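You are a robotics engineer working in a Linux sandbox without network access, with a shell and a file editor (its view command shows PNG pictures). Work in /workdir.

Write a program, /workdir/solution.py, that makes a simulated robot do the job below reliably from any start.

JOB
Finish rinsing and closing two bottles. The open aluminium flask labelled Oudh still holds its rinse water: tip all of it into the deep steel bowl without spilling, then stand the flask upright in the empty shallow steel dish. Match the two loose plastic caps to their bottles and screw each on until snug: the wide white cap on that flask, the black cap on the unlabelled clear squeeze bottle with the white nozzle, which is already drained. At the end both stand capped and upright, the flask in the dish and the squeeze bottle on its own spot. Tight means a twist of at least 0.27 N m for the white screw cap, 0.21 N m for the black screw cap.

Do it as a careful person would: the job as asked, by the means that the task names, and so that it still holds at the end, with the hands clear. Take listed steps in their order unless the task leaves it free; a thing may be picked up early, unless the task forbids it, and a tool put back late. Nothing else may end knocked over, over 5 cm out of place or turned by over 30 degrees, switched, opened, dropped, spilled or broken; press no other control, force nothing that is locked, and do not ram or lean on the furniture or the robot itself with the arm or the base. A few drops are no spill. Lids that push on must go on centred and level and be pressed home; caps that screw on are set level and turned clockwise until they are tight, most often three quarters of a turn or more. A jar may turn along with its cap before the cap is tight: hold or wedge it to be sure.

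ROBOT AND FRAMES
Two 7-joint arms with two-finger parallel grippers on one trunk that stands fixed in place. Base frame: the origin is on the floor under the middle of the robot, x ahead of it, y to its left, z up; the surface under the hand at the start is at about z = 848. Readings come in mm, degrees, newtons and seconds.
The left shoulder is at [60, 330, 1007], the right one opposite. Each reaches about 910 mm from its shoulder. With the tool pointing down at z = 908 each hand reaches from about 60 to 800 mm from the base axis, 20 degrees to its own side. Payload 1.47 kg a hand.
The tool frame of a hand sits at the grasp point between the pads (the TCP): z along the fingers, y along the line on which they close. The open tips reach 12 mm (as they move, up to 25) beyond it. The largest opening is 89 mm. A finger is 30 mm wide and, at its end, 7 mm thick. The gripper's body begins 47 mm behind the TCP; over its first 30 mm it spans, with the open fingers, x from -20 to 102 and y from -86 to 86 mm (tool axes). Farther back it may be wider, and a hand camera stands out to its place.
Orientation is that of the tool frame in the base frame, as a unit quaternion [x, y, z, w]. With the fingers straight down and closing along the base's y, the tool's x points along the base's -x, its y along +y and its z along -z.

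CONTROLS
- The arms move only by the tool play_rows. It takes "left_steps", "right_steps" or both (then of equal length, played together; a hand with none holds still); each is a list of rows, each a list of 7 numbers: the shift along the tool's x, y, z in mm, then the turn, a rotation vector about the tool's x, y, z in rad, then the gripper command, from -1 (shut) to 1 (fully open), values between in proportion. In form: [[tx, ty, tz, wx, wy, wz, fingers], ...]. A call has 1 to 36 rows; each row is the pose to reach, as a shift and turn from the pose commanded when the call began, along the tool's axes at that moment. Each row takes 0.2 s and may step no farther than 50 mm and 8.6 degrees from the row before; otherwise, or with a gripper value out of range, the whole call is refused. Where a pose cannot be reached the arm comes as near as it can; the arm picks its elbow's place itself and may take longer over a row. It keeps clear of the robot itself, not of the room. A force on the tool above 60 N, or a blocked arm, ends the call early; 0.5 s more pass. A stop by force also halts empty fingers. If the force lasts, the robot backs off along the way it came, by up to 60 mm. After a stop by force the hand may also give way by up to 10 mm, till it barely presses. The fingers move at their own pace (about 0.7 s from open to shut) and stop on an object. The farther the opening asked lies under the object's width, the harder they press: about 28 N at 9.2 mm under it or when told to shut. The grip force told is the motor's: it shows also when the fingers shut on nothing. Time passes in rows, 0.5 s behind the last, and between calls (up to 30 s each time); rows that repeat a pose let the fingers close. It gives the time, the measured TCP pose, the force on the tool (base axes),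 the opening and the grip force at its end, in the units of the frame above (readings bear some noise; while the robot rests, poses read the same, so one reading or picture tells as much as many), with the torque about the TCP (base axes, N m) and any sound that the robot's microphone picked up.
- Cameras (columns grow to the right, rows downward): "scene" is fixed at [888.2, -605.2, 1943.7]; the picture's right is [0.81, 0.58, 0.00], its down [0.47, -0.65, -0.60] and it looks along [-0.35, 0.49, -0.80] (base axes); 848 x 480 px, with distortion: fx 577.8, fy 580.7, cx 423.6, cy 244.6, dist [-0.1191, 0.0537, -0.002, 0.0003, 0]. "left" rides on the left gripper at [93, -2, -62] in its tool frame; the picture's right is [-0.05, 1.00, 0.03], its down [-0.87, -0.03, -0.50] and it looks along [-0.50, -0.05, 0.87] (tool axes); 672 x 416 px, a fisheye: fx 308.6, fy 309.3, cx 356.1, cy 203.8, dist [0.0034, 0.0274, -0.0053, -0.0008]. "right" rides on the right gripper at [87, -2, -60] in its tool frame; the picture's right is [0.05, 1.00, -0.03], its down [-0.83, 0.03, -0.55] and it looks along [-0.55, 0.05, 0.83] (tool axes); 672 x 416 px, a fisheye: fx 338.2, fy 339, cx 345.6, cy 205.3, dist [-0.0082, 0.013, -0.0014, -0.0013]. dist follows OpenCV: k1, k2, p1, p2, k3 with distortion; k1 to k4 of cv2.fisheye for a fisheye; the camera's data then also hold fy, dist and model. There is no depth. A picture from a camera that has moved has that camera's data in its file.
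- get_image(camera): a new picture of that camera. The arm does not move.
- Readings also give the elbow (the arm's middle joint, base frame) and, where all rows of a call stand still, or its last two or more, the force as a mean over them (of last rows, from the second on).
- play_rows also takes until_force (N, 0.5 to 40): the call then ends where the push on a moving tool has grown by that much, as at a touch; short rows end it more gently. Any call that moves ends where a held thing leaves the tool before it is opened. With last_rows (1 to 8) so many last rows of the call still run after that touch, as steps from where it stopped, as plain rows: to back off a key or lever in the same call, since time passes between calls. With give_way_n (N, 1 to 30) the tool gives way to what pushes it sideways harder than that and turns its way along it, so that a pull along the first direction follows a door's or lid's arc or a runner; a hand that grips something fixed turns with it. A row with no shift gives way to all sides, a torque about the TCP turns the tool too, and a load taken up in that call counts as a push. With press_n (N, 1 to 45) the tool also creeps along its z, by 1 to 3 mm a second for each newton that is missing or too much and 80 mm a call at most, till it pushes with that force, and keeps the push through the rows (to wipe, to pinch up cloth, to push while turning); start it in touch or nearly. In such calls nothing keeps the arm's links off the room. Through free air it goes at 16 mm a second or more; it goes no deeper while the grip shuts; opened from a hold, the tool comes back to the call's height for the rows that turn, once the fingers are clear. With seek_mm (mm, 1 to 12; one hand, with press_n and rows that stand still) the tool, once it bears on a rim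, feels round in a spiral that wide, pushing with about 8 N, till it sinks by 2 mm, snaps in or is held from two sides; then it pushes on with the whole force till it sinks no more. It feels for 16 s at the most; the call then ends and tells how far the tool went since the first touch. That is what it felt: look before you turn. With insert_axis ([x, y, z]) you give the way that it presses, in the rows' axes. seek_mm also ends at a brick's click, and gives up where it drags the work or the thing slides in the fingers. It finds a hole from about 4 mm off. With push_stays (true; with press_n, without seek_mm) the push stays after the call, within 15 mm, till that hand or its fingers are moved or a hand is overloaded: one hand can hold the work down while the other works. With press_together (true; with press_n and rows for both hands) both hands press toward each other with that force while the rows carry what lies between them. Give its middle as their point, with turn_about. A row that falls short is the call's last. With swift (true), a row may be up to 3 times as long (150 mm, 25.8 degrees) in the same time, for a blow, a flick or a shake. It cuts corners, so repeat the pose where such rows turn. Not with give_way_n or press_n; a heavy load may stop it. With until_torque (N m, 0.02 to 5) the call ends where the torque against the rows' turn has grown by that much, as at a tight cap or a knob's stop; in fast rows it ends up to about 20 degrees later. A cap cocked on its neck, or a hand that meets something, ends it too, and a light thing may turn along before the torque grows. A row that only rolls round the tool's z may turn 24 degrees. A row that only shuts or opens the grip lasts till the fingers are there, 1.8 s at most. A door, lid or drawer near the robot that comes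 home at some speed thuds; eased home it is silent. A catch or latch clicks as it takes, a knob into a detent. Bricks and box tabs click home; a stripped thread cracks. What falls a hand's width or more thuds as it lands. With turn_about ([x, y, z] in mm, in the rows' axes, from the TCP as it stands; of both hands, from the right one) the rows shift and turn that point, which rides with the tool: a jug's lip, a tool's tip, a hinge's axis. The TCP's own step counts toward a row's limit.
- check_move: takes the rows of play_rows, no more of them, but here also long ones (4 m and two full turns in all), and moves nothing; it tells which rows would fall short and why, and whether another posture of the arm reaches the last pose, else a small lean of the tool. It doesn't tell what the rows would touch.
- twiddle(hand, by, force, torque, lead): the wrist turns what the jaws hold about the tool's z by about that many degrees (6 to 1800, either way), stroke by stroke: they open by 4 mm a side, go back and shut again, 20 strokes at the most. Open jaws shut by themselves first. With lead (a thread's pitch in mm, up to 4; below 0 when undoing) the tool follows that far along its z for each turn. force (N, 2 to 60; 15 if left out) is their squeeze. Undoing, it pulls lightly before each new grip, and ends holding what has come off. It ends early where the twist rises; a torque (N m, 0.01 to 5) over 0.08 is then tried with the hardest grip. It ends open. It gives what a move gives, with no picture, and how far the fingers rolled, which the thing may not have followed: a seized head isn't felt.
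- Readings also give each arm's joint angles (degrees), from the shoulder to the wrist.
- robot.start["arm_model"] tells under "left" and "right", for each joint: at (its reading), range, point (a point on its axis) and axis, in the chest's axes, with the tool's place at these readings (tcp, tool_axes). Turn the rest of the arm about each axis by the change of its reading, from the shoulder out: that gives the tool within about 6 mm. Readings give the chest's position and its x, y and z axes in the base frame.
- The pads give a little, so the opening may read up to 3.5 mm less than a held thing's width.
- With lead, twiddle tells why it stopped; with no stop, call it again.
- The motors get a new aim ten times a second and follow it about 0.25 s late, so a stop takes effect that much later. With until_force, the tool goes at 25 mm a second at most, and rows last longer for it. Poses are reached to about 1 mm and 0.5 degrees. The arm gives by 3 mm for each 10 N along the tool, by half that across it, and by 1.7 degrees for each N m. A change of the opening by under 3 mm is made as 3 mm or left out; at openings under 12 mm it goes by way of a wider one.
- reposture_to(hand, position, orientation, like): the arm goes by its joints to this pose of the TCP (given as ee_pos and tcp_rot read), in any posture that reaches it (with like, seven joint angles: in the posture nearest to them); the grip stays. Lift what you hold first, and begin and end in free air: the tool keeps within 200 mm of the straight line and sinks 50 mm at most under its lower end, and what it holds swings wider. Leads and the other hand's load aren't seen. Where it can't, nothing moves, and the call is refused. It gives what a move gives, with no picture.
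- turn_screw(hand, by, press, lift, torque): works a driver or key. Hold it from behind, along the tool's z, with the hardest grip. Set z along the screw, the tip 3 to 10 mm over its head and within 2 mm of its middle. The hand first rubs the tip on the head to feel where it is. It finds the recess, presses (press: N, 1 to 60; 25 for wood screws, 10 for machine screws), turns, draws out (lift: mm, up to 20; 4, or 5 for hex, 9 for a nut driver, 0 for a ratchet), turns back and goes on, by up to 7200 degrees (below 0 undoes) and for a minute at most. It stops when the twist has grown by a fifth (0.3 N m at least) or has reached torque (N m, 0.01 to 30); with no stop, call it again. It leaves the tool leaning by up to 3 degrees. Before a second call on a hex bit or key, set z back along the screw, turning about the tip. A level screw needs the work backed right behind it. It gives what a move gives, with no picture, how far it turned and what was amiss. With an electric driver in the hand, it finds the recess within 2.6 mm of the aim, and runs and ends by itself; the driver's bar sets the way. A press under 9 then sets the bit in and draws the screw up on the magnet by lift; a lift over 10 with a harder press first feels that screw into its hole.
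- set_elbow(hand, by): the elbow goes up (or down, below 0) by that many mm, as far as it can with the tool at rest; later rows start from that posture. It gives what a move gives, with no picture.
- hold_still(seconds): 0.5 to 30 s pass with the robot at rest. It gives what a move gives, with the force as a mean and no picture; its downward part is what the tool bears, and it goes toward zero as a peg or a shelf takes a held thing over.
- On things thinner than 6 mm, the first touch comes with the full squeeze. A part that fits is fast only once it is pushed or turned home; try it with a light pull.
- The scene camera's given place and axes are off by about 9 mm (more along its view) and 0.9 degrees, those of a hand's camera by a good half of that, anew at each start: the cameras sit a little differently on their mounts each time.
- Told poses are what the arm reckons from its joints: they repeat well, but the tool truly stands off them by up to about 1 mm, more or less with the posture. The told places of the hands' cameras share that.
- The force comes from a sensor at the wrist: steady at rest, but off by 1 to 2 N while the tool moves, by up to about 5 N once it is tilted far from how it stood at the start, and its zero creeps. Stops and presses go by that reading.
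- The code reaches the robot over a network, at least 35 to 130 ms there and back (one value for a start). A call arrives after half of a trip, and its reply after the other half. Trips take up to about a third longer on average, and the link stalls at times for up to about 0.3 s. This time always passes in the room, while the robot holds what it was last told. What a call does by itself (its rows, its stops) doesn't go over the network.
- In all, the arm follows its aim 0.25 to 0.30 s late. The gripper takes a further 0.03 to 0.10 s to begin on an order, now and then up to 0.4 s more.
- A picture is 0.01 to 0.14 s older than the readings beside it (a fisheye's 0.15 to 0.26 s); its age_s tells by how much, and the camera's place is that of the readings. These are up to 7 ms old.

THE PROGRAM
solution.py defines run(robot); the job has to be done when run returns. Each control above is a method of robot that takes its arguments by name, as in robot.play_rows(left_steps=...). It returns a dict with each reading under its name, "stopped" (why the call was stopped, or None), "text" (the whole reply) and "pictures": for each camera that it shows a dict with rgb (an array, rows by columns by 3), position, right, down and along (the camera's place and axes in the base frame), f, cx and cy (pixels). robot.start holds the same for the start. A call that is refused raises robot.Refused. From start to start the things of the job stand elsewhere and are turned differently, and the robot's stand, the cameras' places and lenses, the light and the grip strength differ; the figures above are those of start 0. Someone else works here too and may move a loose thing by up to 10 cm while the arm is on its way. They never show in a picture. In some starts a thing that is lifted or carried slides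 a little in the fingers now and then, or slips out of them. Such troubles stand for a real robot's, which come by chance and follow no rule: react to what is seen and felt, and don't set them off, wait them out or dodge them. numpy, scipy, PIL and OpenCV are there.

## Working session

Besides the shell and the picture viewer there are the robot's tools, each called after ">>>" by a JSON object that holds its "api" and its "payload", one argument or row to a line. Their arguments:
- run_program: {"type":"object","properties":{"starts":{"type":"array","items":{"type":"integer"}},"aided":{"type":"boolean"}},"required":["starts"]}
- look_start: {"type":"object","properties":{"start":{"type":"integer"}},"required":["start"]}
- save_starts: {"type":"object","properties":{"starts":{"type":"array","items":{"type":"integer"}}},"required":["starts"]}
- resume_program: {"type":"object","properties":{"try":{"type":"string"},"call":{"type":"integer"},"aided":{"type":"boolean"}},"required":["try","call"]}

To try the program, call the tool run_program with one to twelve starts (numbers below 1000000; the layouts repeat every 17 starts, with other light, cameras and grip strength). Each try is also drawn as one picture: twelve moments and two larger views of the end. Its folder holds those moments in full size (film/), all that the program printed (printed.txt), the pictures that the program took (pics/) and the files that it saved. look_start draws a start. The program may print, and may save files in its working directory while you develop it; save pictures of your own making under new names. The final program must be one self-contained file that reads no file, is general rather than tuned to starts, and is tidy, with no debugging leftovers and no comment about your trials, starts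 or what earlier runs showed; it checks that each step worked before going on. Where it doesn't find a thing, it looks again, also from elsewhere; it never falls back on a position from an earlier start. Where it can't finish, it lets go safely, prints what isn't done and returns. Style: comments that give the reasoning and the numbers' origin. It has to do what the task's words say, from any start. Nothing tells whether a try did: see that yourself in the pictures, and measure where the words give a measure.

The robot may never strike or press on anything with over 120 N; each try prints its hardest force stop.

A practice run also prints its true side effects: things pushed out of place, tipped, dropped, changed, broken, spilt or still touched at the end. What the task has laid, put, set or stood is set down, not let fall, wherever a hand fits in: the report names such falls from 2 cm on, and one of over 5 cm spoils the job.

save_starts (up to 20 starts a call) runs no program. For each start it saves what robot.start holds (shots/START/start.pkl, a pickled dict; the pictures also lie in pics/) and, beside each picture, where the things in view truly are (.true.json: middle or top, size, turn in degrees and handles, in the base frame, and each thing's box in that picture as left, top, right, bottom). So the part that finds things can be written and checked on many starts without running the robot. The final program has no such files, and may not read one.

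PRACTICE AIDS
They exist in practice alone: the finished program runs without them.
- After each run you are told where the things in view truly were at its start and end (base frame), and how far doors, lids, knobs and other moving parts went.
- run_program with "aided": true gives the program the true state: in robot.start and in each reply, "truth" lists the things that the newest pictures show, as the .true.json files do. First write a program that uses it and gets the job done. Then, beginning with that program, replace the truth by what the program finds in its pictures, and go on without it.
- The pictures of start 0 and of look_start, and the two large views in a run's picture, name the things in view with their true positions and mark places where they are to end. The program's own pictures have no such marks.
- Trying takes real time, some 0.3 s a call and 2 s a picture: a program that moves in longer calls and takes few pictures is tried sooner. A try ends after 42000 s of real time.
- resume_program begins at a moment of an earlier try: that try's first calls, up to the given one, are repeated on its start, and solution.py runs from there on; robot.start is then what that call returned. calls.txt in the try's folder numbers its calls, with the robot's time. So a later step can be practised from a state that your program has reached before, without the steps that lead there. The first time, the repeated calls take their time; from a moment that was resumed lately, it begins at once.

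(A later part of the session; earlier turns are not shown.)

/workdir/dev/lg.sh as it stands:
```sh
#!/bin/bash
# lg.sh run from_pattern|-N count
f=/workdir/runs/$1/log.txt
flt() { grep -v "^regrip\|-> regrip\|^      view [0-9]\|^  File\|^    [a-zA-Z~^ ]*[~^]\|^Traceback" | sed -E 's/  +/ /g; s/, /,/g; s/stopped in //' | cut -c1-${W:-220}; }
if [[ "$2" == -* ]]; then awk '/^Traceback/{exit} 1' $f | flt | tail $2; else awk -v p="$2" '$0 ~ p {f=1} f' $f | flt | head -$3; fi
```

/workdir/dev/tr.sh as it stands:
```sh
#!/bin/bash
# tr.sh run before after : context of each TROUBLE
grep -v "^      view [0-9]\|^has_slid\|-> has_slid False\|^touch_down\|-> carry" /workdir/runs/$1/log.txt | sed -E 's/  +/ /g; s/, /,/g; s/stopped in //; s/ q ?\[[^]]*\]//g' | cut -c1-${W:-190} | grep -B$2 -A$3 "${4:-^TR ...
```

View /workdir/dev/m.png

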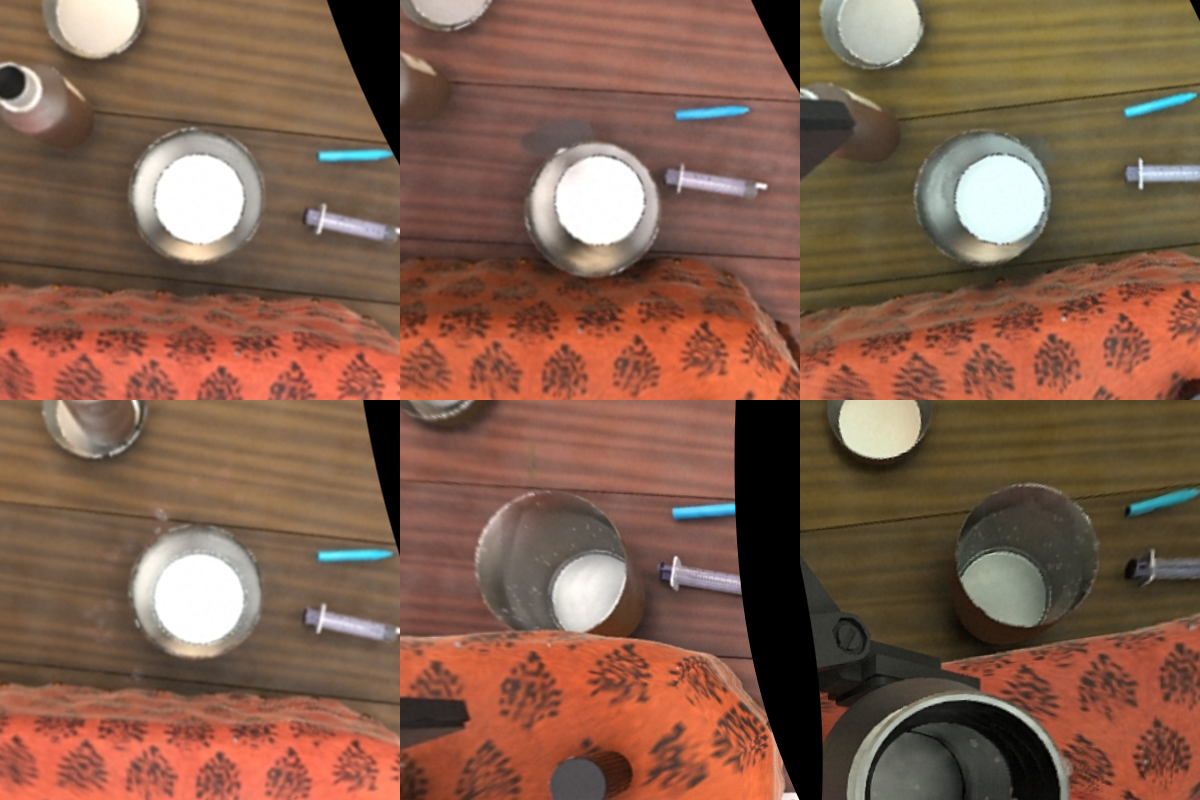

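```bash
cd /workdir && W=170 dev/tr.sh 018_start4 0 36 "^TROUBLE the right" | tail -22; grep -n "heard" runs/01[5-8]*/log.txt | sed -E 's/  +/ /g; s/ q ?\[[^]]*\]//g' | cut -c1-260; W=170 dev/lg.sh 016_start4 -9 | sed -E 's/ q ?\[[^]]*\]//g'
```

```text
 196 t442 play_r r [ 477.3 -121.8 1065.5] yaw -2.6 F [-0.3,-0.3,0.5] T [0.07,-0.04,0.0] g 33.2 
 197 t443 hold_s r [ 477.3 -121.3 1065.5] yaw -2.5 F [-0.2,-0.3,0.7] T [0.05,-0.01,0.0] g 33.2 
 TRUE white screw cap [478.0,-121.0,1054.0] foot [1046.0,1063.0] yaw 48.0 tilt 2
 slide [ 0.8 -0.6 -0.4] 0.0 0.52
 199 t451 play_r r [ 476.8 -120.8 885.2] yaw -2.5 F [0.2,-0.5,0.6] T [0.1,0.03,0.0] g 33.2 {'until_force': 5} 
 200 t455 play_r r [ 476.4 -120.6 866.3] yaw -2.5 F [0.1,-0.3,0.8] T [0.06,0.01,0.01] g 33.2 {'until_force': 3} row 16 (right hand): the force on the tool changed by as m
 -> touch_down True
let_go right white cap
 201 t456 play_r r [ 476.4 -120.6 866.3] yaw -2.5 F [-0.2,-0.4,0.6] T [0.07,-0.02,0.0] g 56.8 
 202 t458 play_r r [ 476.5 -120.6 936.4] yaw -2.5 F [-0.3,-0.5,0.4] T [0.1,-0.03,0.01] g 56.8 
 203 t460 hold_s r [ 476.4 -120.6 936. ] yaw -2.5 F [-0.3,-0.5,0.5] T [0.1,-0.03,0.01] g 56.8 
 TRUE white screw cap [447.0,-137.0,849.0] foot [841.0,857.0] yaw -39.0 tilt 0
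has_moved white cap view48
 refine ['white cap'] [ 476.4 -122.7 840.3] -> [ 478.8 -122.7 840.3] -0.10
 refine ['white cap'] [ 449.4 -137.7 840.3] -> [ 447.1 -137.1 840.3] 0.96
 refine ['white cap'] [ 443.4 -200.7 840.3] -> [ 443.4 -202.5 840.3] 0.25
 refine ['white cap'] [ 446.4 -239.7 840.3] -> [ 448.5 -239.3 840.3] 0.28
 refine ['white cap'] [422.4 -83.7 840.3] -> [419.8 -87.6 840.3] 0.21
 -> has_moved True
 205 t462 play_r r [ 476.5 -121. 1089.8] yaw -2.5 F [-0.4,-0.5,0.5] T [0.08,-0.05,0.0] g 56.8 
unload right
rise right
runs/016_start4/log.txt:249: 155 t334 play_r r [ 489.5 8.2 1025. ] yaw 87.7 F [0.0, 0.2, 0.3] T [-0.01, -0.01, 0.01] g 0.0 stopped in row 18 (right hand): the held thing left the tool; the commanded pose is now the measured one {'heard': 'thud'}
 148 t322 play_r r [ 476.5 -121. 874.4] yaw 24.2 F [0.1,-0.2,0.5] T [0.05,0.02,0.0] g 56.8 {'until_force': 3} 
 149 t325 play_r r [ 477. -121. 862.8] yaw 23.8 F [0.1,-0.3,0.7] T [0.03,0.05,0.01] g 56.8 {'until_force': 2.5} row 11 (right hand): the force on th
 150 t326 play_r r [ 477. -120.8 866. ] yaw 24.2 F [0.0,0.0,0.2] T [0.01,0.01,0.0] g 56.8 
 151 t327 play_r r [ 477.2 -120.7 866.1] yaw 24.2 F [0.1,-0.1,0.4] T [0.02,0.03,0.0] g 33.6 
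 152 t328 hold_s r [ 477.3 -120.7 866.1] yaw 24.2 F [0.0,0.0,0.1] T [0.0,0.02,0.0] g 33.6 
 TRUE white screw cap [478.0,-120.0,849.0] foot [841.0,857.0] yaw 37.0 tilt 0
carry Way(right 1.4 lift [477,-121,901,24,0,0,0] | cross [494,61,1025,114,0,0,0] | lower [494,61,980,114,0,0,0] q[30,23,15,8
 154 t330 play_r r [ 476.5 -121.1 901. ] yaw 23.8 F [0.0,-0.1,0.1] T [0.02,0.01,0.0] g 33.6 
 155 t334 play_r r [ 489.5 8.2 1025. ] yaw 87.7 F [0.0,0.2,0.3] T [-0.01,-0.01,0.01] g 0.0 row 18 (right hand): the held thing left the tool; th
```

```bash
cd /workdir && ls && ls src dev && wc -l src/* && cat dev/build.sh && cat src/p1_head.py src/p2_cam.py
```

```text
dev
m.png
m0.png
m1.png
m2.png
pics
runs
shots
solution.py
src
start0
tab.py
dev:
build.sh
cal0.pkl
cal1.pkl
cal11.pkl
cal13.pkl
cal2.pkl
cal3.pkl
cal4.pkl
cal7.pkl
com.py
dbg.py
e1.py
e10.py
e2.py
e3.py
e4.py
e5.py
e6.py
e7.py
e8.py
e9.py
found0.pkl
found1.pkl
found11.pkl
found13.pkl
found2.pkl
found3.pkl
found4.pkl
found7.pkl
geo.py
held.py
kin.py
lg.sh
lib0.py
m.png
m2.png
mont.py
off.py
own.py
room0.pkl
room1.pkl
room11.pkl
room13.pkl
room2.pkl
room3.pkl
room4.pkl
room7.pkl
src_ctx4
st.py
sub.py
t.py
tr.sh
tw.sh
vol0.npy
vol11.npy
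vol2.npy
vol4.npy

src:
p1_head.py
p2_cam.py
p3_room.py
p4_find.py
p5_arm.py
p6_plan.py
p7_rig.py
p8_job.py
   79 src/p1_head.py
  205 src/p2_cam.py
  101 src/p3_room.py
  135 src/p4_find.py
   93 src/p5_arm.py
  362 src/p6_plan.py
  134 src/p7_rig.py
  411 src/p8_job.py
 1520 total
#!/bin/bash
cd /workdir; cat src/p*.py > solution.py; [ "$1" = final ] || cat dev/dbg.py >> solution.py; python -c "import ast;ast.parse(open('/workdir/solution.py').read())"; wc -l solution.py
import contextlib
import itertools
import math
from dataclasses import dataclass, replace

import cv2
import numpy as np
from scipy import ndimage, optimize
from scipy.spatial.distance import cdist
from scipy.spatial.transform import Rotation

HANDS = ("left", "right")
OTHER = {"left": "right", "right": "left"}
SIDE = {"left": 1, "right": -1}
UP = np.array([0.0, 0.0, 1.0])
OPEN = 89


def turn(axis, degrees):
    """Matrices of turns about 'x', 'y' or 'z'."""
    i, j = {"x": (1, 2), "y": (2, 0), "z": (0, 1)}[axis]
    matrix = np.zeros(np.shape(degrees) + (3, 3)) + np.eye(3)
    matrix[..., i, i] = matrix[..., j, j] = np.cos(np.radians(degrees))
    matrix[..., j, i] = np.sin(np.radians(degrees))
    matrix[..., i, j] = -matrix[..., j, i]
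    return matrix


# A pose is seven numbers. After the TCP's place come the azimuth toward which the tool leans and its pitch from
# straight down (the camera is on the upper, far side), then a tilt of hand and load toward (azimuth - swing).
# Straight lines between poses without tilt keep a load upright.
AZIMUTH, PITCH, TILT, SWING = range(3, 7)


def pose_at(place, azimuth, pitch, tilt=0, swing=0):
    return np.array([*place, azimuth, pitch, tilt, swing], float)


def shifted(pose, shift):
    return pose + np.r_[shift, 0, 0, 0, 0]


def turned(pose, change):
    return pose + change * np.eye(7)[AZIMUTH]


def load_axes(pose):
    """Axes of a thing that was gripped upright: x away from the hand, z along the thing."""
    return turn("z", pose[..., AZIMUTH] - pose[..., SWING]) @ turn("y", pose[..., TILT]) @ turn("z", pose[..., SWING])


def tool_axes(pose):
    return load_axes(pose) @ turn("y", -pose[..., PITCH]) * (1, -1, -1)


def heading(azimuth):
    return turn("z", azimuth)[..., 0]


def bearing(vector):
    return math.degrees(math.atan2(vector[1], vector[0]))


def apart(a, b):
    """Level distance."""
    return np.linalg.norm(a[..., :2] - b[..., :2], axis=-1)


def blur(image, sigma):
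    return cv2.GaussianBlur(image.astype(np.float32), (0, 0), sigma)


def morph(mask, operation, size):
    return cv2.morphologyEx(mask.astype(np.uint8), operation, np.ones((size, size), np.uint8)) > 0


def fingertip(gap):
    """How far the fingers end beyond the TCP: they swing on parallel links."""
    return np.interp(gap, [25, 45, 65, 89], [25, 23, 19.5, 12])

class View:
    """One picture of a hand's fisheye camera, with its geometry."""

    def __init__(self, picture, hand, tool, mount, screens):
        """The tool is given as TCP, axes and opening; screens are balls (middles, radii) that hide the room."""
        self.hand, self.tool, self.screens = hand, tool, screens
        self.rgb = np.asarray(picture["rgb"], np.uint8)
        self.grey = self.rgb.mean(2, dtype=np.float32)
        self.f = np.array([picture["f"], picture["fy"]], float)
        self.centre = np.array([picture["cx"], picture["cy"]], float)
        self.dist = np.r_[1.0, picture["dist"]][::-1]
        told = Rotation.from_matrix(np.array([picture[k] for k in ("right", "down", "along")]).T)
        self.told = np.array(picture["position"], float), told.as_matrix()
        self.remount(mount)
        self.valid = self.free_pixels()
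        level = np.log(blur(self.rgb, 1) + 8)
        redness = level[..., 0] - level[..., 1]
        # Colour casts differ from picture to picture, but the cloth is always redder than most of one.
        self.reddish = morph(redness > np.median(redness[self.valid]) + 0.12, cv2.MORPH_CLOSE, 15) & self.valid

    def remount(self, error):
        """Correct the told place by the mount's error: shift (mm) and turn (degrees) in camera axes."""
        place, axes = self.told
        self.place = place + axes @ error[:3]
        self.axes = axes @ Rotation.from_rotvec(np.radians(error[3:])).as_matrix()

    def project(self, points):
        q = (points - self.place) @ self.axes
        r = np.hypot(q[..., 0], q[..., 1]) + 1e-9
        angle = np.minimum(np.arctan2(r, q[..., 2]), 1.4)
        scale = angle * np.polyval(self.dist, angle * angle) / r
        return q[..., :2] * scale[..., None] * self.f + self.centre

    def rays(self, pixels):
        m = (pixels - self.centre) / self.f
        r = np.hypot(m[..., 0], m[..., 1]) + 1e-9
        angle = r
        for _ in range(6):
            angle = r / np.polyval(self.dist, angle * angle)
        return np.concatenate([m * (np.sin(angle) / r)[..., None], np.cos(angle)[..., None]], -1) @ self.axes.T

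    def on_plane(self, pixels, z):
        d = self.rays(pixels)
        return self.place + d * ((z - self.place[2]) / d[..., 2])[..., None]

    def free_pixels(self):
        """1 where a pixel shows the room: inside the lens's circle, and neither an own finger nor a screen."""
        tcp, axes, gap = self.tool
        lit = (blur(self.grey, 1) > 6).astype(np.uint8)
        rows, columns = np.indices(lit.shape)
        inner = np.hypot(columns - self.centre[0], rows - self.centre[1]) < 300
        valid = cv2.erode(lit | inner.astype(np.uint8), np.ones((7, 7), np.uint8))
        pad, link = ((-2, -2), (10, -2), (-2, 45), (14, 45)), ((4, 34), (19, 34), (50, 70), (4, 70))
        for side, part in itertools.product((-1, 1), (pad, link)):
            corners = [(x, side * (gap / 2 + y), fingertip(gap) - z) for x in (-16, 17) for y, z in part]
            hull = cv2.convexHull(self.project(tcp + np.array(corners) @ axes.T).astype(np.int32))
            cv2.fillConvexPoly(valid, hull, 0)
        for middle, radius in zip(*self.screens):
            sight = middle - self.place
            if sight @ self.axes[:, 2] > 0.2 * np.linalg.norm(sight):
                outline = middle + (radius + 2) * heading(np.arange(0, 360, 24))[:, :2] @ np.linalg.svd(sight[None])[2][1:]
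                cv2.fillConvexPoly(valid, self.project(outline).astype(np.int32), 0)
        return valid > 0

    def sample(self, points, *images):
        """The images' values where these points of the room appear (0 outside the picture)."""
        uv = self.project(points).astype(np.float32)
        return [cv2.remap(image.astype(np.float32) if image.dtype == bool else image, uv, None, cv2.INTER_LINEAR)
                for image in images]


class Grid:
    """Square cells over the work area; rows run along x, columns along y."""

    def __init__(self, step, low=(180, -620), high=(1060, 620)):
        self.step, self.low = step, np.array(low, float)
        self.xy = np.stack(np.meshgrid(*[np.arange(a, b, step) for a, b in zip(low, high)], indexing="ij"), -1).astype(float)

    def at(self, z):
        return np.dstack([self.xy, np.broadcast_to(z, self.xy.shape[:2])])


def agreement(views, grid, z, where, scale):
    """How well the views' texture (finer than scale, in cells) agrees if it lies on the plane z."""
    total, squares, count = 0, 0, 0
    for view, mask in zip(views, where):
        grey, seen = view.sample(grid.at(z), view.grey, mask)
        seen = (seen > 0.99).astype(np.float32)
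        level = np.log(grey + 8)
        detail = (level - blur(level * seen, scale) / (blur(seen, scale) + 1e-6)) * seen
        detail /= np.sqrt(blur(detail ** 2, 2 * scale)) + 0.05
        total, squares, count = total + detail, squares + detail ** 2, count + seen
    return (total ** 2 - squares) / np.maximum(count * (count - 1), 30)


def peak_offset(score):
    """Place of a match's peak from the middle of its window, to a fraction of a cell."""
    i, j = np.unravel_index(score.argmax(), score.shape)
    if score[i, j] < 0.6 or min(i, j) == 0 or max(i, j) == len(score) - 1:
        return None
    fine = [(a - c) / (2 * (a - 2 * b + c) - 1e-9) for a, b, c in (score[i - 1:i + 2, j], score[i, j - 1:j + 2])]
    return np.array([i, j]) + fine - len(score) // 2


def cloth_matches(views, places, z, search):
    """For each view: numbers of the patches round these places that it shows, and the pixels where it does."""
    half = 16
    edge = half + search
    grid = Grid(1, places.min(0) - edge, places.max(0) + edge + 1)
    flat = []
    for view in views:
        grey, seen = view.sample(grid.at(z), view.grey, view.valid)
        # Oblique and far views blur the pattern; 0.4 pixel a millimetre is the least that still matches.
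        offset = view.place - grid.at(z)
        sharpness = view.f[0] * offset[..., 2] / (offset ** 2).sum(-1)
        whole = cv2.erode((seen > 0.99).astype(np.uint8), np.ones((2 * half + 1,) * 2, np.uint8))
        flat.append((blur(grey, 0.8), sharpness * whole * (sharpness > 0.4)))
    found = [([], []) for _ in views]
    for number, (i, j) in enumerate((places - grid.low).astype(int)):
        best = int(np.argmax([quality[i, j] for _, quality in flat]))
        patch = flat[best][0][i - half:i + half + 1, j - half:j + half + 1]
        for view, (grey, quality), (numbers, pixels) in zip(views, flat, found):
            if quality[i, j] > 0:
                window = grey[i - edge:i + edge + 1, j - edge:j + edge + 1]
                shift = peak_offset(cv2.matchTemplate(window, patch, cv2.TM_CCOEFF_NORMED))
                if shift is not None:
                    numbers.append(number)
                    pixels.append(view.project(np.r_[grid.xy[i, j] + shift * grid.step, z]))
    return [(np.array(n, int), np.array(p).reshape(-1, 2)) for n, p in found]


def cloth_area(views, grid, z):
    """Where on the plane z the views agree on a strong pattern in a reddish colour."""
    score = blur(agreement(views, grid, z, [v.reddish for v in views], 20 / grid.step), 15 / grid.step)
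    return largest(score > 0.4 * np.percentile(score, 98)), score.sum()


# Outline of an open finger as its camera sees it: the ends of four straight edges, then the way out of the finger.
# Tool axes, y counted from the pad's face: a finger is 30 mm wide and 7 thick, and its tip a good 11 beyond the TCP.
FINGER_EDGES = [((-10, 0, 11.3), (10, 0, 11.3), (0, -1, 0)), ((-15, 0, 6), (-15, 0, -14), (0, -1, 0)),
                ((15, 3, 11.3), (15, 5, 11.3), (0, 0, 1)), ((15, 7, 9), (15, 7, 5), (0, 1, 0))]


def finger_outline(views):
    """Points of the fingers' edges in the room, the pixels where the first view has them, and the normals there."""
    view = views[0]
    tcp, axes, gap = view.tool
    # The fingers are the one thing that stays sharp in the mean of a hand's pictures.
    mean = np.mean([v.grey / np.median(v.grey) for v in views], axis=0)
    steps = np.arange(-14, 14, 0.25)
    outline = []
    for side, (first, last, out), t in itertools.product((-1, 1), FINGER_EDGES, (0, 0.5, 1)):
        along, out = (axes @ (np.array(d) * (1, side, 1)) for d in (np.subtract(last, first), out))
        point = tcp + axes @ (np.add(first, (0, gap / 2, 0)) * (1, side, 1)) + t * along
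        pixel, ahead, outside = view.project(np.array([point, point + 0.1 * along, point + out]))
        normal = (ahead - pixel)[::-1] * (1, -1)
        normal *= np.sign(normal @ (outside - pixel)) / np.linalg.norm(normal)
        profile = ndimage.map_coordinates(mean, (pixel + steps[:, None] * normal).T[::-1], order=1, mode="nearest")
        rise = ndimage.gaussian_filter1d(np.sqrt(profile), 4, order=1)
        outline.append((point, pixel + steps[rise.argmax()] * normal, normal))
    return (view, *map(np.array, zip(*outline)))


def calibrate(views):
    """Mount errors of both cameras and the height of the cloth.

    The cloth's pattern has to agree in all views, which fixes the cameras' turn; the fingers have to show
    where they are, which fixes their place.
    """
    coarse = Grid(5)
    heights = np.arange(780, 920, 5.0)
    z = heights[np.argmax([cloth_area(views, coarse, h)[1] for h in heights])]

    def apply(state):
        for view in views:
            view.remount(state[:12].reshape(2, 6)[HANDS.index(view.hand)])

    def misfit(state, matches, fingers):
        apply(state)
        places = np.concatenate([v.on_plane(p, state[12])[:, :2] for v, (_, p) in zip(views, matches)])
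        numbers = np.concatenate([n for n, _ in matches])
        means = np.stack([np.bincount(numbers, c) for c in places.T], 1) / np.maximum(np.bincount(numbers), 1)[:, None]
        outlines = [3 * ((pixels - v.project(points)) * normals).sum(1) for v, points, pixels, normals in fingers]
        # The task's 5 mm and 0.5 degrees hold back what the pictures leave open.
        return np.concatenate([(places - means[numbers]).ravel(), *outlines, state[:12] / np.repeat([5, 0.5] * 2, 3)])

    state, fingers = np.r_[np.zeros(12), z], []
    for search, tolerance in ((18, 2.0), (6, 1.0), (4, 0.7)):
        area = cloth_area(views, coarse, state[12])[0]
        matches = cloth_matches(views, coarse.xy[::4, ::4][area[::4, ::4]], state[12], search)
        fit = optimize.least_squares(misfit, state, args=(matches, fingers), loss="soft_l1", f_scale=tolerance, max_nfev=30)
        state = fit.x
        apply(state)
        fingers = [finger_outline([v for v in views if v.hand == hand]) for hand in HANDS]
    for view in views:
        view.valid = view.free_pixels()
    return dict(zip(HANDS, state[:12].reshape(2, 6))), state[12], np.median(np.abs(fit.fun))


def largest(mask):
    """The largest connected part of a mask, its holes filled."""
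    labels, count = ndimage.label(mask)
    return ndimage.binary_fill_holes(labels == 1 + np.argmax(np.bincount(labels.ravel(), minlength=count + 2)[1:]))
```

```bash
cd /workdir && cat src/p3_room.py
```

```text
def table_height(views, cloth_z):
    """The plane under the block on which the views agree about the wood's grain, and where they do."""
    grid = Grid(3, (300, -400), (900, 400))
    bare = [v.valid & ~v.reddish for v in views]
    heights = cloth_z - np.arange(90, 170, 3.0)
    scores = np.array([agreement(views, grid, z, bare, 4).sum() for z in heights])
    top = np.argsort(scores)[-4:]
    a, b, _ = np.polyfit(heights[top] - heights[0], scores[top], 2)
    z = heights[0] - b / (2 * a)
    score = blur(agreement(views, grid, z, bare, 4), 4)
    return z, grid.at(z)[score > np.percentile(score, 60)]


def hull_of(mask):
    filled = np.zeros(mask.shape, np.uint8)
    cv2.fillConvexPoly(filled, cv2.convexHull(cv2.findNonZero(mask.astype(np.uint8))), 1)
    return filled > 0


def median_at(view, points, image):
    values, seen = view.sample(points[None, ::4], image, view.valid)
    return np.median(values[seen > 0.99], axis=0) if (seen > 0.99).sum() > 30 else None


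class Room:
    """The table, the cloth-covered block on it and a height map of all that stands about."""

    def __init__(self, views, cloth_z):
        self.cloth_z = cloth_z
        self.table_z, self.wood_samples = table_height(views, cloth_z)
        self.grid = grid = Grid(4)
        core = ndimage.binary_erosion(cloth_area(views, grid, cloth_z)[0], iterations=6)
        self.cloth_samples = grid.at(cloth_z)[core]
        for view in views:
            self.segment(view)
        self.block = hull_of(largest(self.share(views, "cloth", cloth_z - 3) > 0.8))
        self.table = hull_of(largest(self.share(views, "wood", self.table_z) > 0.6))
        self.ground = np.where(self.block, cloth_z, self.table_z)
        self.rises = self.carve(views)

    def share(self, views, kind, z):
        """Share of the views that show this kind of surface at each cell of the plane z."""
        pairs = [v.sample(self.grid.at(z), getattr(v, kind), v.valid) for v in views]
        return sum(a * b for a, b in pairs) / np.maximum(sum(b for _, b in pairs), 2)

    def cell(self, image, xy):
        """A map's values at these places."""
        ij = np.clip(np.rint((xy[..., :2] - self.grid.low) / self.grid.step).astype(int), 0, np.array(image.shape) - 1)
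        return image[ij[..., 0], ij[..., 1]]

    def segment(self, view):
        """Sort a view's pixels into wood, cloth and things, by the colours that both have in that very picture."""
        level = np.log(blur(view.rgb, 1.2) + 8)
        tint = level[..., :2] - level[..., 1:]
        wood_tint = median_at(view, self.wood_samples, tint)
        cloth_tint = median_at(view, self.cloth_samples, tint)
        if wood_tint is None:
            wood_tint = cloth_tint - (0.35, 0) if cloth_tint is not None else np.median(tint[view.valid], axis=0)
        limit = wood_tint[0] + 0.2 if cloth_tint is None else (wood_tint[0] + cloth_tint[0]) / 2
        cloth = (tint[..., 0] > limit) & (tint[..., 1] > (wood_tint if cloth_tint is None else cloth_tint)[1] - 0.3)
        wood = (np.linalg.norm(tint - wood_tint, axis=2) < 0.16) & view.valid & ~cloth

        def relative(channel, mask):
            return channel - blur(channel * mask, 22) / (blur(mask, 22) + 1e-6)

        # Steel mirrors the wood's colour, but darker; clear plastic is paler than what it stands on.
        wood &= np.abs(relative(level[..., 1], wood)) < 0.25
        shift = np.hypot(relative(tint[..., 0], wood), relative(tint[..., 1], wood))
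        wood &= (np.abs(relative(level[..., 1], wood)) < 0.17) & (shift < 0.08)
        ground = cloth & (relative(level[..., 0], cloth) > 0)
        pale = (relative(level[..., 2], ground) > 0.08) & (relative(tint[..., 0], ground) < -0.07)
        view.things = morph(morph(~wood & ~cloth | cloth & pale, cv2.MORPH_OPEN, 3), cv2.MORPH_CLOSE, 9)
        view.wood, view.cloth = wood, cloth

    def carve(self, views):
        """Height of the things over the ground: over each footprint, the top at which most views show a thing."""
        backed = []
        for view in views:
            pixels = np.dstack(np.indices(view.grey.shape)[::-1]).astype(float)
            # Only the table and the cloth are known backgrounds, and the block hides what is low behind it.
            on_block = self.cell(self.block, view.on_plane(pixels, self.cloth_z))
            on_table = self.cell(self.table, view.on_plane(pixels, self.table_z)) & ~on_block
            usable = view.valid * (view.rays(pixels)[..., 2] < -0.05)
            backed.append((usable * (on_table | on_block), usable * on_table))
        border = ndimage.binary_dilation(self.block, iterations=8) & ~ndimage.binary_erosion(self.block, iterations=4)
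        rises = np.zeros(self.block.shape)
        footprints = None
        for rise in np.arange(4, 220, 6):
            points = self.grid.at(self.ground + rise)
            votes = seen = 0
            for view, masks in zip(views, backed):
                thing, above, below = view.sample(points, view.things, *masks)
                weight = np.where(points[..., 2] > self.cloth_z, above, below)
                votes, seen = votes + thing * weight, seen + weight
            filled = (votes > 0.7 * seen) & (seen > 1.5)
            if footprints is None:
                footprints = ndimage.binary_opening(filled & ~border & (self.table | self.block), np.ones((2, 2)))
            rises[filled & footprints & (rise < rises + 60)] = rise + 3
        return rises
```

```bash
cd /workdir && cat src/p4_find.py
```

```text
def arc(radius, height, part, channel, sign=1, count=12):
    """Points of a level circle's edge; angles count from the side that faces the camera."""
    low, high = {"all": (0, 360), "near": (-80, 80), "far": (100, 260)}[part]
    a = np.radians(low + (high - low) * (np.arange(count) + 0.5) / count)
    return [(radius * c, radius * s, height, -s, c, 0, channel, sign) for c, s in zip(np.cos(a), np.sin(a))]


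def flanks(radius, low, high, channel, sign=1, count=3):
    """Points of an upright cylinder's two outlines."""
    return [(0, side * radius, h, 0, 0, 1, channel, sign) for side in (-1, 1) for h in np.linspace(low, high, count)]


BRIGHT, PALE, RED = range(3)

# The edges of each thing, in mm from the middle of its foot, and the channel that is higher (1) or lower (-1) inside.
EDGES = {
    "flask": arc(12.3, 122, "all", BRIGHT, -1, 20) + arc(17.3, 104, "near", BRIGHT, 1, 10) + flanks(29, 40, 75, RED, -1),
    "bottle": arc(9.6, 94.5, "far", PALE) + flanks(10.5, 80, 90, PALE, 1, 4) + arc(11.2, 79, "near", PALE, 1, 6),
    "white cap": arc(17.2, 15.5, "all", PALE, 1, 24) + arc(17.2, 1, "near", RED, -1, 6),
    "black cap": arc(12.6, 26, "all", RED, -1, 20) + flanks(13, 6, 20, BRIGHT, -1) + arc(12.6, 1.5, "near", BRIGHT, -1, 8),
    "capped flask": arc(17.2, 126, "all", PALE, 1, 24) + flanks(29, 40, 75, RED, -1),
    "capped bottle": arc(12.6, 106, "all", RED, -1, 20) + flanks(13, 86, 100, BRIGHT, -1) + arc(12.6, 82, "near", BRIGHT, -1, 8),
    "bowl": arc(41, 6, "far", BRIGHT, 1, 16) + arc(57.5, 65, "far", RED, -1, 16) + arc(56, 64, "near", BRIGHT, 1, 16),
    "dish": arc(41, 3, "all", BRIGHT, 1, 24) + arc(50.5, 16, "all", RED, -1, 24),
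}
EDGES = {name: np.array(rows, float) for name, rows in EDGES.items()}


def channels(view):
    """Brightness, paleness (blue, which wood and cloth lack) and redness, as bytes in which a clear step is 24."""
    if not hasattr(view, "channels"):
        level = np.log(blur(view.rgb, 0.7) / 12 + 1)
        red = level[..., 0] - (level[..., 1] + level[..., 2]) / 2
        steps = np.dstack([level.mean(2) / 0.35, level[..., 2] / 0.5, 4 + red / 0.16, view.valid])
        view.channels = np.rint(24 * steps).clip(0, 255).astype(np.uint8)
    return view.channels


def contrast(view, edges, feet, width, ups):
    """For a thing at each of these feet: how clearly the view shows each edge point (-1 to 1), and whether it can."""
    ups = np.broadcast_to(ups, feet.shape)
    sideways = np.cross(ups, view.place - feet)
    sideways /= np.linalg.norm(sideways, axis=1, keepdims=True)
    frame = np.stack([np.cross(sideways, ups), sideways, ups], 1)
    points = feet[:, None] + edges[:, :3] @ frame
    sight = points - view.place
    across = np.cross(edges[:, 3:6] @ frame, sight)
    outward = (edges[:, :3] * (1, 1, 0)) @ frame
    # Never closer to the edge than 1.3 pixels, which is the lens's blur.
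    reach = np.maximum(width, 1.3 * np.linalg.norm(sight, axis=2) / view.f[0])
    across *= (np.sign((across * outward).sum(2)) * reach / np.linalg.norm(across, axis=2))[..., None]
    inner, outer = (view.sample(points + side * across, channels(view))[0] / 24 for side in (-1, 1))
    step = (inner - outer)[:, np.arange(len(edges)), edges[:, 6].astype(int)]
    seen = np.minimum(inner[..., 3], outer[..., 3]) > 0.99
    return np.tanh(np.where(edges[:, 7], step * edges[:, 7], np.abs(step))) * seen, seen


def evidence(views, edges, feet, width, ups=UP):
    """Mean clearness of a thing's edges over the views; what is mostly out of sight gets little."""
    parts = [contrast(view, edges, feet, width, ups) for view in views]
    seen = sum(s.mean(1) for _, s in parts)
    return sum(c.mean(1) for c, _ in parts) / np.maximum(seen, min(0.7 * len(views), 4))


def refine(views, edges, foot):
    """The foot near this one at which the edges fit best, and the evidence there."""
    for step, width in ((1.5, 2.0), (0.5, 1.0), (0.2, 0.8)):
        offsets = np.array(list(itertools.product(range(-4, 5), range(-4, 5), [0]))) * step
        scores = evidence(views, edges, foot + offsets, width)
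        weights = np.exp((scores - scores.max()) / 0.01)
        foot = foot + weights @ offsets / weights.sum()
    return foot, evidence(views, edges, foot[None], 2.0)[0]


def search(views, edges, feet):
    """The likeliest places of a thing among these feet, as (foot, evidence), the best first."""
    scores = np.concatenate([evidence(views, edges, part, 3.0) for part in np.array_split(feet, 1 + len(feet) // 1000)])
    found = []
    for _ in range(4):
        foot = feet[scores.argmax()]
        found.append(refine(views, edges, foot))
        scores[np.linalg.norm(feet - foot, axis=1) < 30] = -1
    return sorted(found, key=lambda f: -f[1])


def speckle(views, foot):
    """How uneven a dish's floor looks from above: under 0.1 when it is empty, over 0.2 with small parts on it."""
    floor = foot + Grid(3, (-21, -21), (22, 22)).at(4)
    looks = [view.sample(floor, channels(view))[0] / 24 for view in views if (view.place - foot)[2] > 0.6 * apart(view.place, foot)]
    return np.median([look[..., :3].std((0, 1)).mean() for look in looks if look[..., 3].min() > 0.99] or [1])


# What the camera of the holding hand sees of each thing, from 4 to 12 cm off; a sign of 0 takes a step either way.
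HELD_EDGES = {
    "flask": arc(12.7, 122.7, "all", BRIGHT, -1, 20) + arc(17, 106, "all", BRIGHT, 1, 20) + arc(12.6, 106, "all", BRIGHT, 1, 20),
    "bottle": arc(9.8, 94.5, "far", PALE) + arc(11.2, 79, "near", PALE) + arc(1.2, 104, "all", BRIGHT, -1, 8),
    "white cap": arc(17, 15.5, "far", PALE, 0) + arc(17, 15.5, "near", BRIGHT, 0, 8) + arc(17.2, 0.5, "near", PALE, 0),
    "black cap": arc(12.6, 26, "far", BRIGHT, 0) + arc(12.6, 26, "near", BRIGHT, 1, 8) + arc(12.6, 1, "near", BRIGHT, -1),
    "capped flask": arc(17, 126, "all", PALE, 1, 24),
    "capped bottle": arc(12.6, 106, "far", BRIGHT, 0) + arc(12.6, 106, "near", BRIGHT, 0) + arc(12.6, 81, "near", BRIGHT, -1),
}
HELD_EDGES = {name: np.array(rows, float) for name, rows in HELD_EDGES.items()}


def past_the_top(view, edges, feet, ups):
    """Which edge points the thing's own top leaves in sight: narrower edges are seen through it, others round it."""
    (x, y, height), radius = edges[:, :3].T, np.linalg.norm(edges[:, :2], axis=1)
    rim, sight = radius[height.argmax()], view.place - feet
    share = (height.max() - height) / ((sight * ups).sum(1, keepdims=True) - height)
    passing = np.hypot(x + share * (np.linalg.norm(np.cross(sight, ups), axis=1, keepdims=True) - x), y - share * y)
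    return (share == 0) | np.where(radius < rim - 0.05, passing < rim - 0.7, passing > rim + 1.7)


def slide_seen(view, edges, foot, up):
    """Foot and added lean of a thing in the jaws that was last known at this foot, and the evidence for them.

    Between flat pads it can only shift in their plane and lean about the line on which they close.
    """
    tcp, axes, _ = view.tool
    top, gripped = edges[:, 2].max(), (tcp - foot) @ up
    slide = np.zeros(4)
    for counts, steps, width in (((17, 0, 10, 2), (2, 0, 2, 6), 1.5), ((3, 2, 3, 7), (1, 1, 1, 2), 0.7),
                                 ((2, 2, 2, 3), (0.4, 0.4, 0.4, 1), 0.4)):
        slides = slide + np.array(list(itertools.product(*[range(-n, n + 1) for n in counts]))) * steps
        slides = slides[np.abs(slides[:, 3]) < 16]
        ups = Rotation.from_rotvec(np.radians(slides[:, 3:]) * axes[:, 1]).apply(up)
        feet = foot + top * (up - ups) + slides[:, :3] @ axes.T
        clear, seen = contrast(view, edges, feet, width, ups)
        # What is hidden speaks neither for nor against; where the picture leaves a choice, the smaller slide wins.
        clearness = np.where(seen & past_the_top(view, edges, feet, ups), clear, 0.4).mean(1)
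        size = np.c_[(feet - foot + gripped * (ups - up)) @ axes, slides[:, 3]] / (8, 4, 5, 6)
        best = np.argmax(clearness - 0.03 * np.linalg.norm(size, axis=1))
        slide = slides[best]
    return feet[best], slide[3], clearness[best]
```

```bash
cd /workdir && cat src/p5_arm.py src/p7_rig.py
```

```text
def hand_balls(gap):
    """Balls (x, y, z, radius; tool axes) that fill out a hand, its camera and its wrist; the pads' come first."""
    face, tip = gap / 2, fingertip(gap)
    pads = [(x, face + 4, tip - z, 7.5) for x in (-8, 8) for z in (7, 22, 37)]
    links = [(0, face + 14, tip - 48, 14), (0, min(face + 36, 72), tip - 68, 16), (0, min(face + 30, 68), -72, 17)]
    body = [(0, 12, -68, 22), (0, 36, -68, 22), (0, 22, -100, 35), (0, 18, -135, 39), (-36, 10, -90, 18), (-36, 10, -110, 18)]
    paired = [(x, side * y, z, r) for x, y, z, r in pads + links + body for side in (-1, 1)]
    camera = [(93, 0, -77, 24), (72, 0, -100, 14), (52, 0, -116, 14)]
    return np.array(paired + camera + [(0, 0, -z, 45) for z in (170, 215, 260)], float)


PAD_BALLS = 12


class Arm:
    """Kinematics of one arm from the model that the robot tells; it works on many postures (radians) at once."""

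    def __init__(self, start, hand):
        model = start["arm_model"][hand]
        origin, chest = np.array(start["chest position"]), np.array(start["chest axes"])
        self.side = SIDE[hand]
        self.zero = np.radians(model["at"])
        self.limits = np.radians(model["range"]).T
        self.points = np.array(model["point"]) @ chest + origin
        self.hinges = np.array(model["axis"]) @ chest
        self.hinges /= np.linalg.norm(self.hinges, axis=1, keepdims=True)
        self.skew = np.array([np.cross(np.eye(3), hinge) for hinge in self.hinges])
        self.tcp = np.array(model["tcp"]) @ chest + origin
        self.axes = Rotation.from_matrix((np.array(model["tool_axes"]) @ chest).T).as_matrix()
        self.shoulder = self.points[1]
        self.length = sum(np.linalg.norm(self.points[3] - self.points[j]) for j in (1, 5))

    def forward(self, joints):
        """TCP, tool axes, and a point and the direction of each joint's axis."""
        rotation, shift = np.tile(np.eye(3), (len(joints), 1, 1)), np.zeros((len(joints), 3))
        points, hinges = [], []
        for j, change in enumerate((joints - self.zero).T[..., None, None]):
            points.append(rotation @ self.points[j] + shift)
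            hinges.append(rotation @ self.hinges[j])
            skew = self.skew[j]
            rotation = rotation @ (np.eye(3) + np.sin(change) * skew + (1 - np.cos(change)) * (skew @ skew))
            shift = points[-1] - rotation @ self.points[j]
        return rotation @ self.tcp + shift, rotation @ self.axes, np.stack(points, 1), np.stack(hinges, 1)

    def solve(self, joints, poses, rounds, upright=0):
        """Postures for these poses by damped least squares, and which of them get there.

        With upright, the spare freedom is used to keep the elbow over the arm (third joint at zero).
        """
        wanted = tool_axes(poses)
        for count in range(rounds + 1):
            tcp, axes, points, hinges = self.forward(joints)
            rest = Rotation.from_matrix(wanted @ axes.transpose(0, 2, 1)).as_rotvec()
            # 300 mm, about the length of hand and wrist, weigh as much as one radian.
            error = np.hstack([(poses[:, :3] - tcp) / 300, rest, -upright * joints[:, 2:3]])
            if count == rounds:
                return joints, np.linalg.norm(error[:, :6], axis=1) < 1 / 300
            slopes = np.dstack([np.cross(hinges, tcp[:, None] - points) / 300, hinges, np.zeros((len(joints), 7))])
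            slopes[:, 2, 6] = upright
            step = (slopes @ np.linalg.solve(slopes.transpose(0, 2, 1) @ slopes + 1e-3 * np.eye(7), error[..., None]))[..., 0]
            joints = np.clip(joints + step / np.maximum(1, np.abs(step).max(1, keepdims=True) / 0.5), *self.limits)

    def postures(self, poses):
        """All postures with the elbow up that reach these poses, and the number of the pose for each."""
        wrists = np.radians(list(itertools.product((-120, 0, 120), (-50, 70), (-110, 110))))
        numbers = np.repeat(np.arange(len(poses)), len(wrists))
        seeds = np.hstack([np.tile(np.radians([25, 10, 0, 110]), (len(numbers), 1)), np.tile(wrists, (len(poses), 1))])
        joints, reached = self.solve(seeds, poses[numbers], 22, upright=0.3)
        joints, numbers = joints[reached], numbers[reached]
        distinct = np.unique(np.c_[numbers, np.rint(joints[:, 4:] / 0.8)], axis=0, return_index=True)[1]
        return joints[distinct], numbers[distinct]

    def balls(self, joints, tool_balls):
        """Middles and radii of the tool's balls and of the arm's, the shoulder's end last."""
        tcp, axes, points, hinges = self.forward(joints)
        elbow, wrist = points[:, 3], points[:, 5]
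        back = hinges[:, 4] * np.sign(((elbow - wrist) * hinges[:, 4]).sum(1, keepdims=True))
        # The forearm bends round the wrist on one side, and the elbow's motor stands out on the same side.
        forearm = ((0, 0), (0, 55), (75, 72), (145, 35), (200, 0), (265, 0), (325, 0))
        arm = [wrist + along * back + aside * self.side * hinges[:, 5] for along, aside in forearm]
        arm += [elbow, elbow + 65 * self.side * hinges[:, 3], (elbow + self.shoulder) / 2]
        middles = np.hstack([tcp[:, None] + tool_balls[:, :3] @ axes.transpose(0, 2, 1), np.stack(arm, 1)])
        # The robot places its elbow itself, up to 10 degrees from where it is foreseen: hence 14 mm more.
        return middles, np.r_[tool_balls[:, 3], 14 + np.array([56, 48, 32, 48, 48, 52, 55, 58, 56, 60])]

    def strain(self, joints):
        """Cost of being near a joint's end, the arm's full stretch or the wrist's singular posture, and of an elbow swung out."""
        margin = np.degrees(np.minimum(joints - self.limits[0], self.limits[1] - joints).min(1))
        slack = self.length - np.linalg.norm(self.forward(joints)[2][:, 5] - self.shoulder, axis=1)
        elbow, wrist = np.degrees(np.abs(joints[:, [2, 5]])).T
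        return 2 * np.exp(-margin / 5) + 3 * np.exp(-slack / 8) + 2 * np.exp(-wrist / 9) + (elbow / 60) ** 2


class Trouble(Exception):
    """Something is not as planned: the hands are cleared, and the step is planned anew."""


PARKED = {hand: pose_at((300, 400 * SIDE[hand], 1150), 0, 0) for hand in HANDS}

# Speeds as millimetres and degrees a row.
BRISK, CAREFUL, POURING, FEELING = (30, 7), (14, 4), (10, 2.2), (1.5, 1)


class Rig:
    """The robot's controls in terms of poses; every move is checked against the readings."""

    def __init__(self, robot):
        self.robot, self.state = robot, robot.start
        self.arms = {hand: Arm(robot.start, hand) for hand in HANDS}
        self.mounts = dict.fromkeys(HANDS, np.zeros(6))
        self.openings = dict.fromkeys(HANDS, OPEN)
        self.poses = dict.fromkeys(HANDS)
        # Rows count from the TCP and axes last commanded, which a contact may leave some millimetres off the readings.
        self.aims = {hand: self.tool(hand)[:2] for hand in HANDS}
        self.held = dict.fromkeys(HANDS)

    def call(self, control, **arguments):
        try:
            reply = getattr(self.robot, control)(**arguments)
        except self.robot.Refused as refusal:
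            raise Trouble(f"{control} was refused: {refusal}") from None
        if "left_ee_pos" in reply:
            self.state = reply
        return reply

    def reading(self, hand, name):
        return np.array(self.state[f"{hand}_{name}"], float)

    def joints(self, hand):
        return np.radians(self.reading(hand, "joint angles"))

    def tool(self, hand):
        axes = Rotation.from_quat(self.reading(hand, "tcp_rot")).as_matrix()
        return self.reading(hand, "ee_pos"), axes, float(self.reading(hand, "finger_gap"))

    def body(self, hand):
        middles, radii = self.arms[hand].balls(self.joints(hand)[None], hand_balls(self.tool(hand)[2]))
        return middles[0], radii

    def view(self, hand):
        # A picture is up to 0.26 s older than the readings, so the arm has to be at rest for that long.
        self.call("hold_still", seconds=0.5)
        picture = self.call("get_image", camera=hand)["pictures"][hand]
        return View(picture, hand, self.tool(hand), self.mounts[hand], self.body(OTHER[hand]))

    def steps(self, hand, rows):
        """The argument for these shifts and turns, with the fingers as they were last told."""
        return {f"{hand}_steps": [[*map(float, row), 2 * self.openings[hand] / OPEN - 1] for row in rows]}

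    def rows_to(self, hand, poses):
        tcp, axes = self.aims[hand]
        return np.hstack([(poses[:, :3] - tcp) @ axes, Rotation.from_matrix(axes.T @ tool_axes(poses)).as_rotvec()])

    def rests(self, hand, poses):
        """How far the hand is from each of these poses; a hundredth of a radian counts as a millimetre."""
        tcp, axes, _ = self.tool(hand)
        return np.hypot(np.linalg.norm(poses[:, :3] - tcp, axis=1), 100 * Rotation.from_matrix(axes.T @ tool_axes(poses)).magnitude())

    def play(self, hand, poses, **options):
        """Play one row for each pose, make sure that the load is still there, and tell why they were stopped, if they were."""
        stopped = self.call("play_rows", **self.steps(hand, self.rows_to(hand, poses)), **options)["stopped"]
        tcp, axes, gap = self.tool(hand)
        rests = self.rests(hand, poses)
        if stopped or rests[-1] > 8 or "seek_mm" in options:
            pose = np.r_[tcp, poses[rests.argmin(), 3:]]
            self.poses[hand] = turned(pose, Rotation.from_matrix(axes @ tool_axes(pose).T).as_rotvec(degrees=True)[2])
            self.aims[hand] = tcp, axes
        else:
            pose = np.r_[poses[-1, :2], tcp[2] if "press_n" in options else poses[-1, 2], poses[-1, 3:]]
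            self.poses[hand], self.aims[hand] = pose, (pose[:3].copy(), tool_axes(pose))
        name = self.held[hand]
        if name and abs(gap - KINDS[name].width) > 3:
            self.held[hand] = None
            raise Trouble(f"the {hand} hand does not hold the {name}: its opening reads {gap:.0f} mm")
        return stopped

    def fingers(self, hand, opening, holding=None):
        self.openings[hand], self.held[hand] = opening, holding
        self.play(hand, np.tile(self.poses[hand], (3, 1)))

    def can_reach(self, hand, poses):
        return "fall short" not in self.call("check_move", **self.steps(hand, self.rows_to(hand, poses)))["text"]

    def move(self, hand, poses, speed, **options):
        """Go through these poses, easing in and out. With a force to feel for, tell whether it was met."""
        poses = np.vstack([self.poses[hand], poses])
        fine = np.vstack([poses[0]] + [between(a, b, 10) for a, b in zip(poses, poses[1:])])
        attitudes = Rotation.from_matrix(tool_axes(fine))
        lengths = np.maximum(np.linalg.norm(np.diff(fine[:, :3], axis=0), axis=1) / speed[0],
                             np.degrees((attitudes[1:] * attitudes[:-1].inv()).magnitude()) / speed[1])
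        marks = np.r_[0, np.cumsum(lengths + 1e-6)]
        # A call takes 36 rows, and easing adds two.
        calls = math.ceil(marks[-1] / 34)
        count = math.ceil(marks[-1] / calls) + 2
        progress = np.cumsum(np.minimum.reduce([np.arange(1, count + 1), np.arange(count, 0, -1), np.full(count, 3)]))
        for number in range(calls):
            at = (number + progress / progress[-1]) * marks[-1] / calls
            part = np.stack([np.interp(at, marks, column) for column in fine.T], 1)
            stopped = self.play(hand, part, **options)
            if stopped and options:
                return True
            if stopped or self.rests(hand, part)[-1] > 7:
                raise Trouble(f"the {hand} hand did not arrive: {stopped or 'it fell short'}")
        return False

    def travel(self, hand, pose, joints=None):
        """Go by the joints from one pose at travel height to another."""
        if joints is None:
            postures = self.arms[hand].postures(pose[None])[0]
            joints = postures[np.argmin(self.arms[hand].strain(postures) + np.abs(postures[:, 4]))]
        orientation = Rotation.from_matrix(tool_axes(pose)).as_quat()
        reply = self.call("reposture_to", hand=hand, position=pose[:3].tolist(), orientation=orientation.tolist(),
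                          like=np.degrees(joints).tolist())
        if reply["stopped"] or self.rests(hand, pose[None])[0] > 7:
            tcp, axes, _ = self.tool(hand)
            toward, tilt, swing = Rotation.from_matrix(axes * (1, -1, -1)).as_euler("ZYZ", degrees=True)
            self.poses[hand], self.aims[hand] = pose_at(tcp, toward + swing, 0, tilt, swing), (tcp, axes)
            raise Trouble(f"the {hand} arm did not arrive: {reply['stopped'] or 'it fell short'}")
        self.poses[hand], self.aims[hand] = pose.copy(), (pose[:3].copy(), tool_axes(pose))

    def park(self, hand):
        if np.linalg.norm(self.reading(hand, "ee_pos") - PARKED[hand][:3]) > 5:
            self.travel(hand, PARKED[hand])
        if self.openings[hand] != OPEN:
            self.fingers(hand, OPEN)
```

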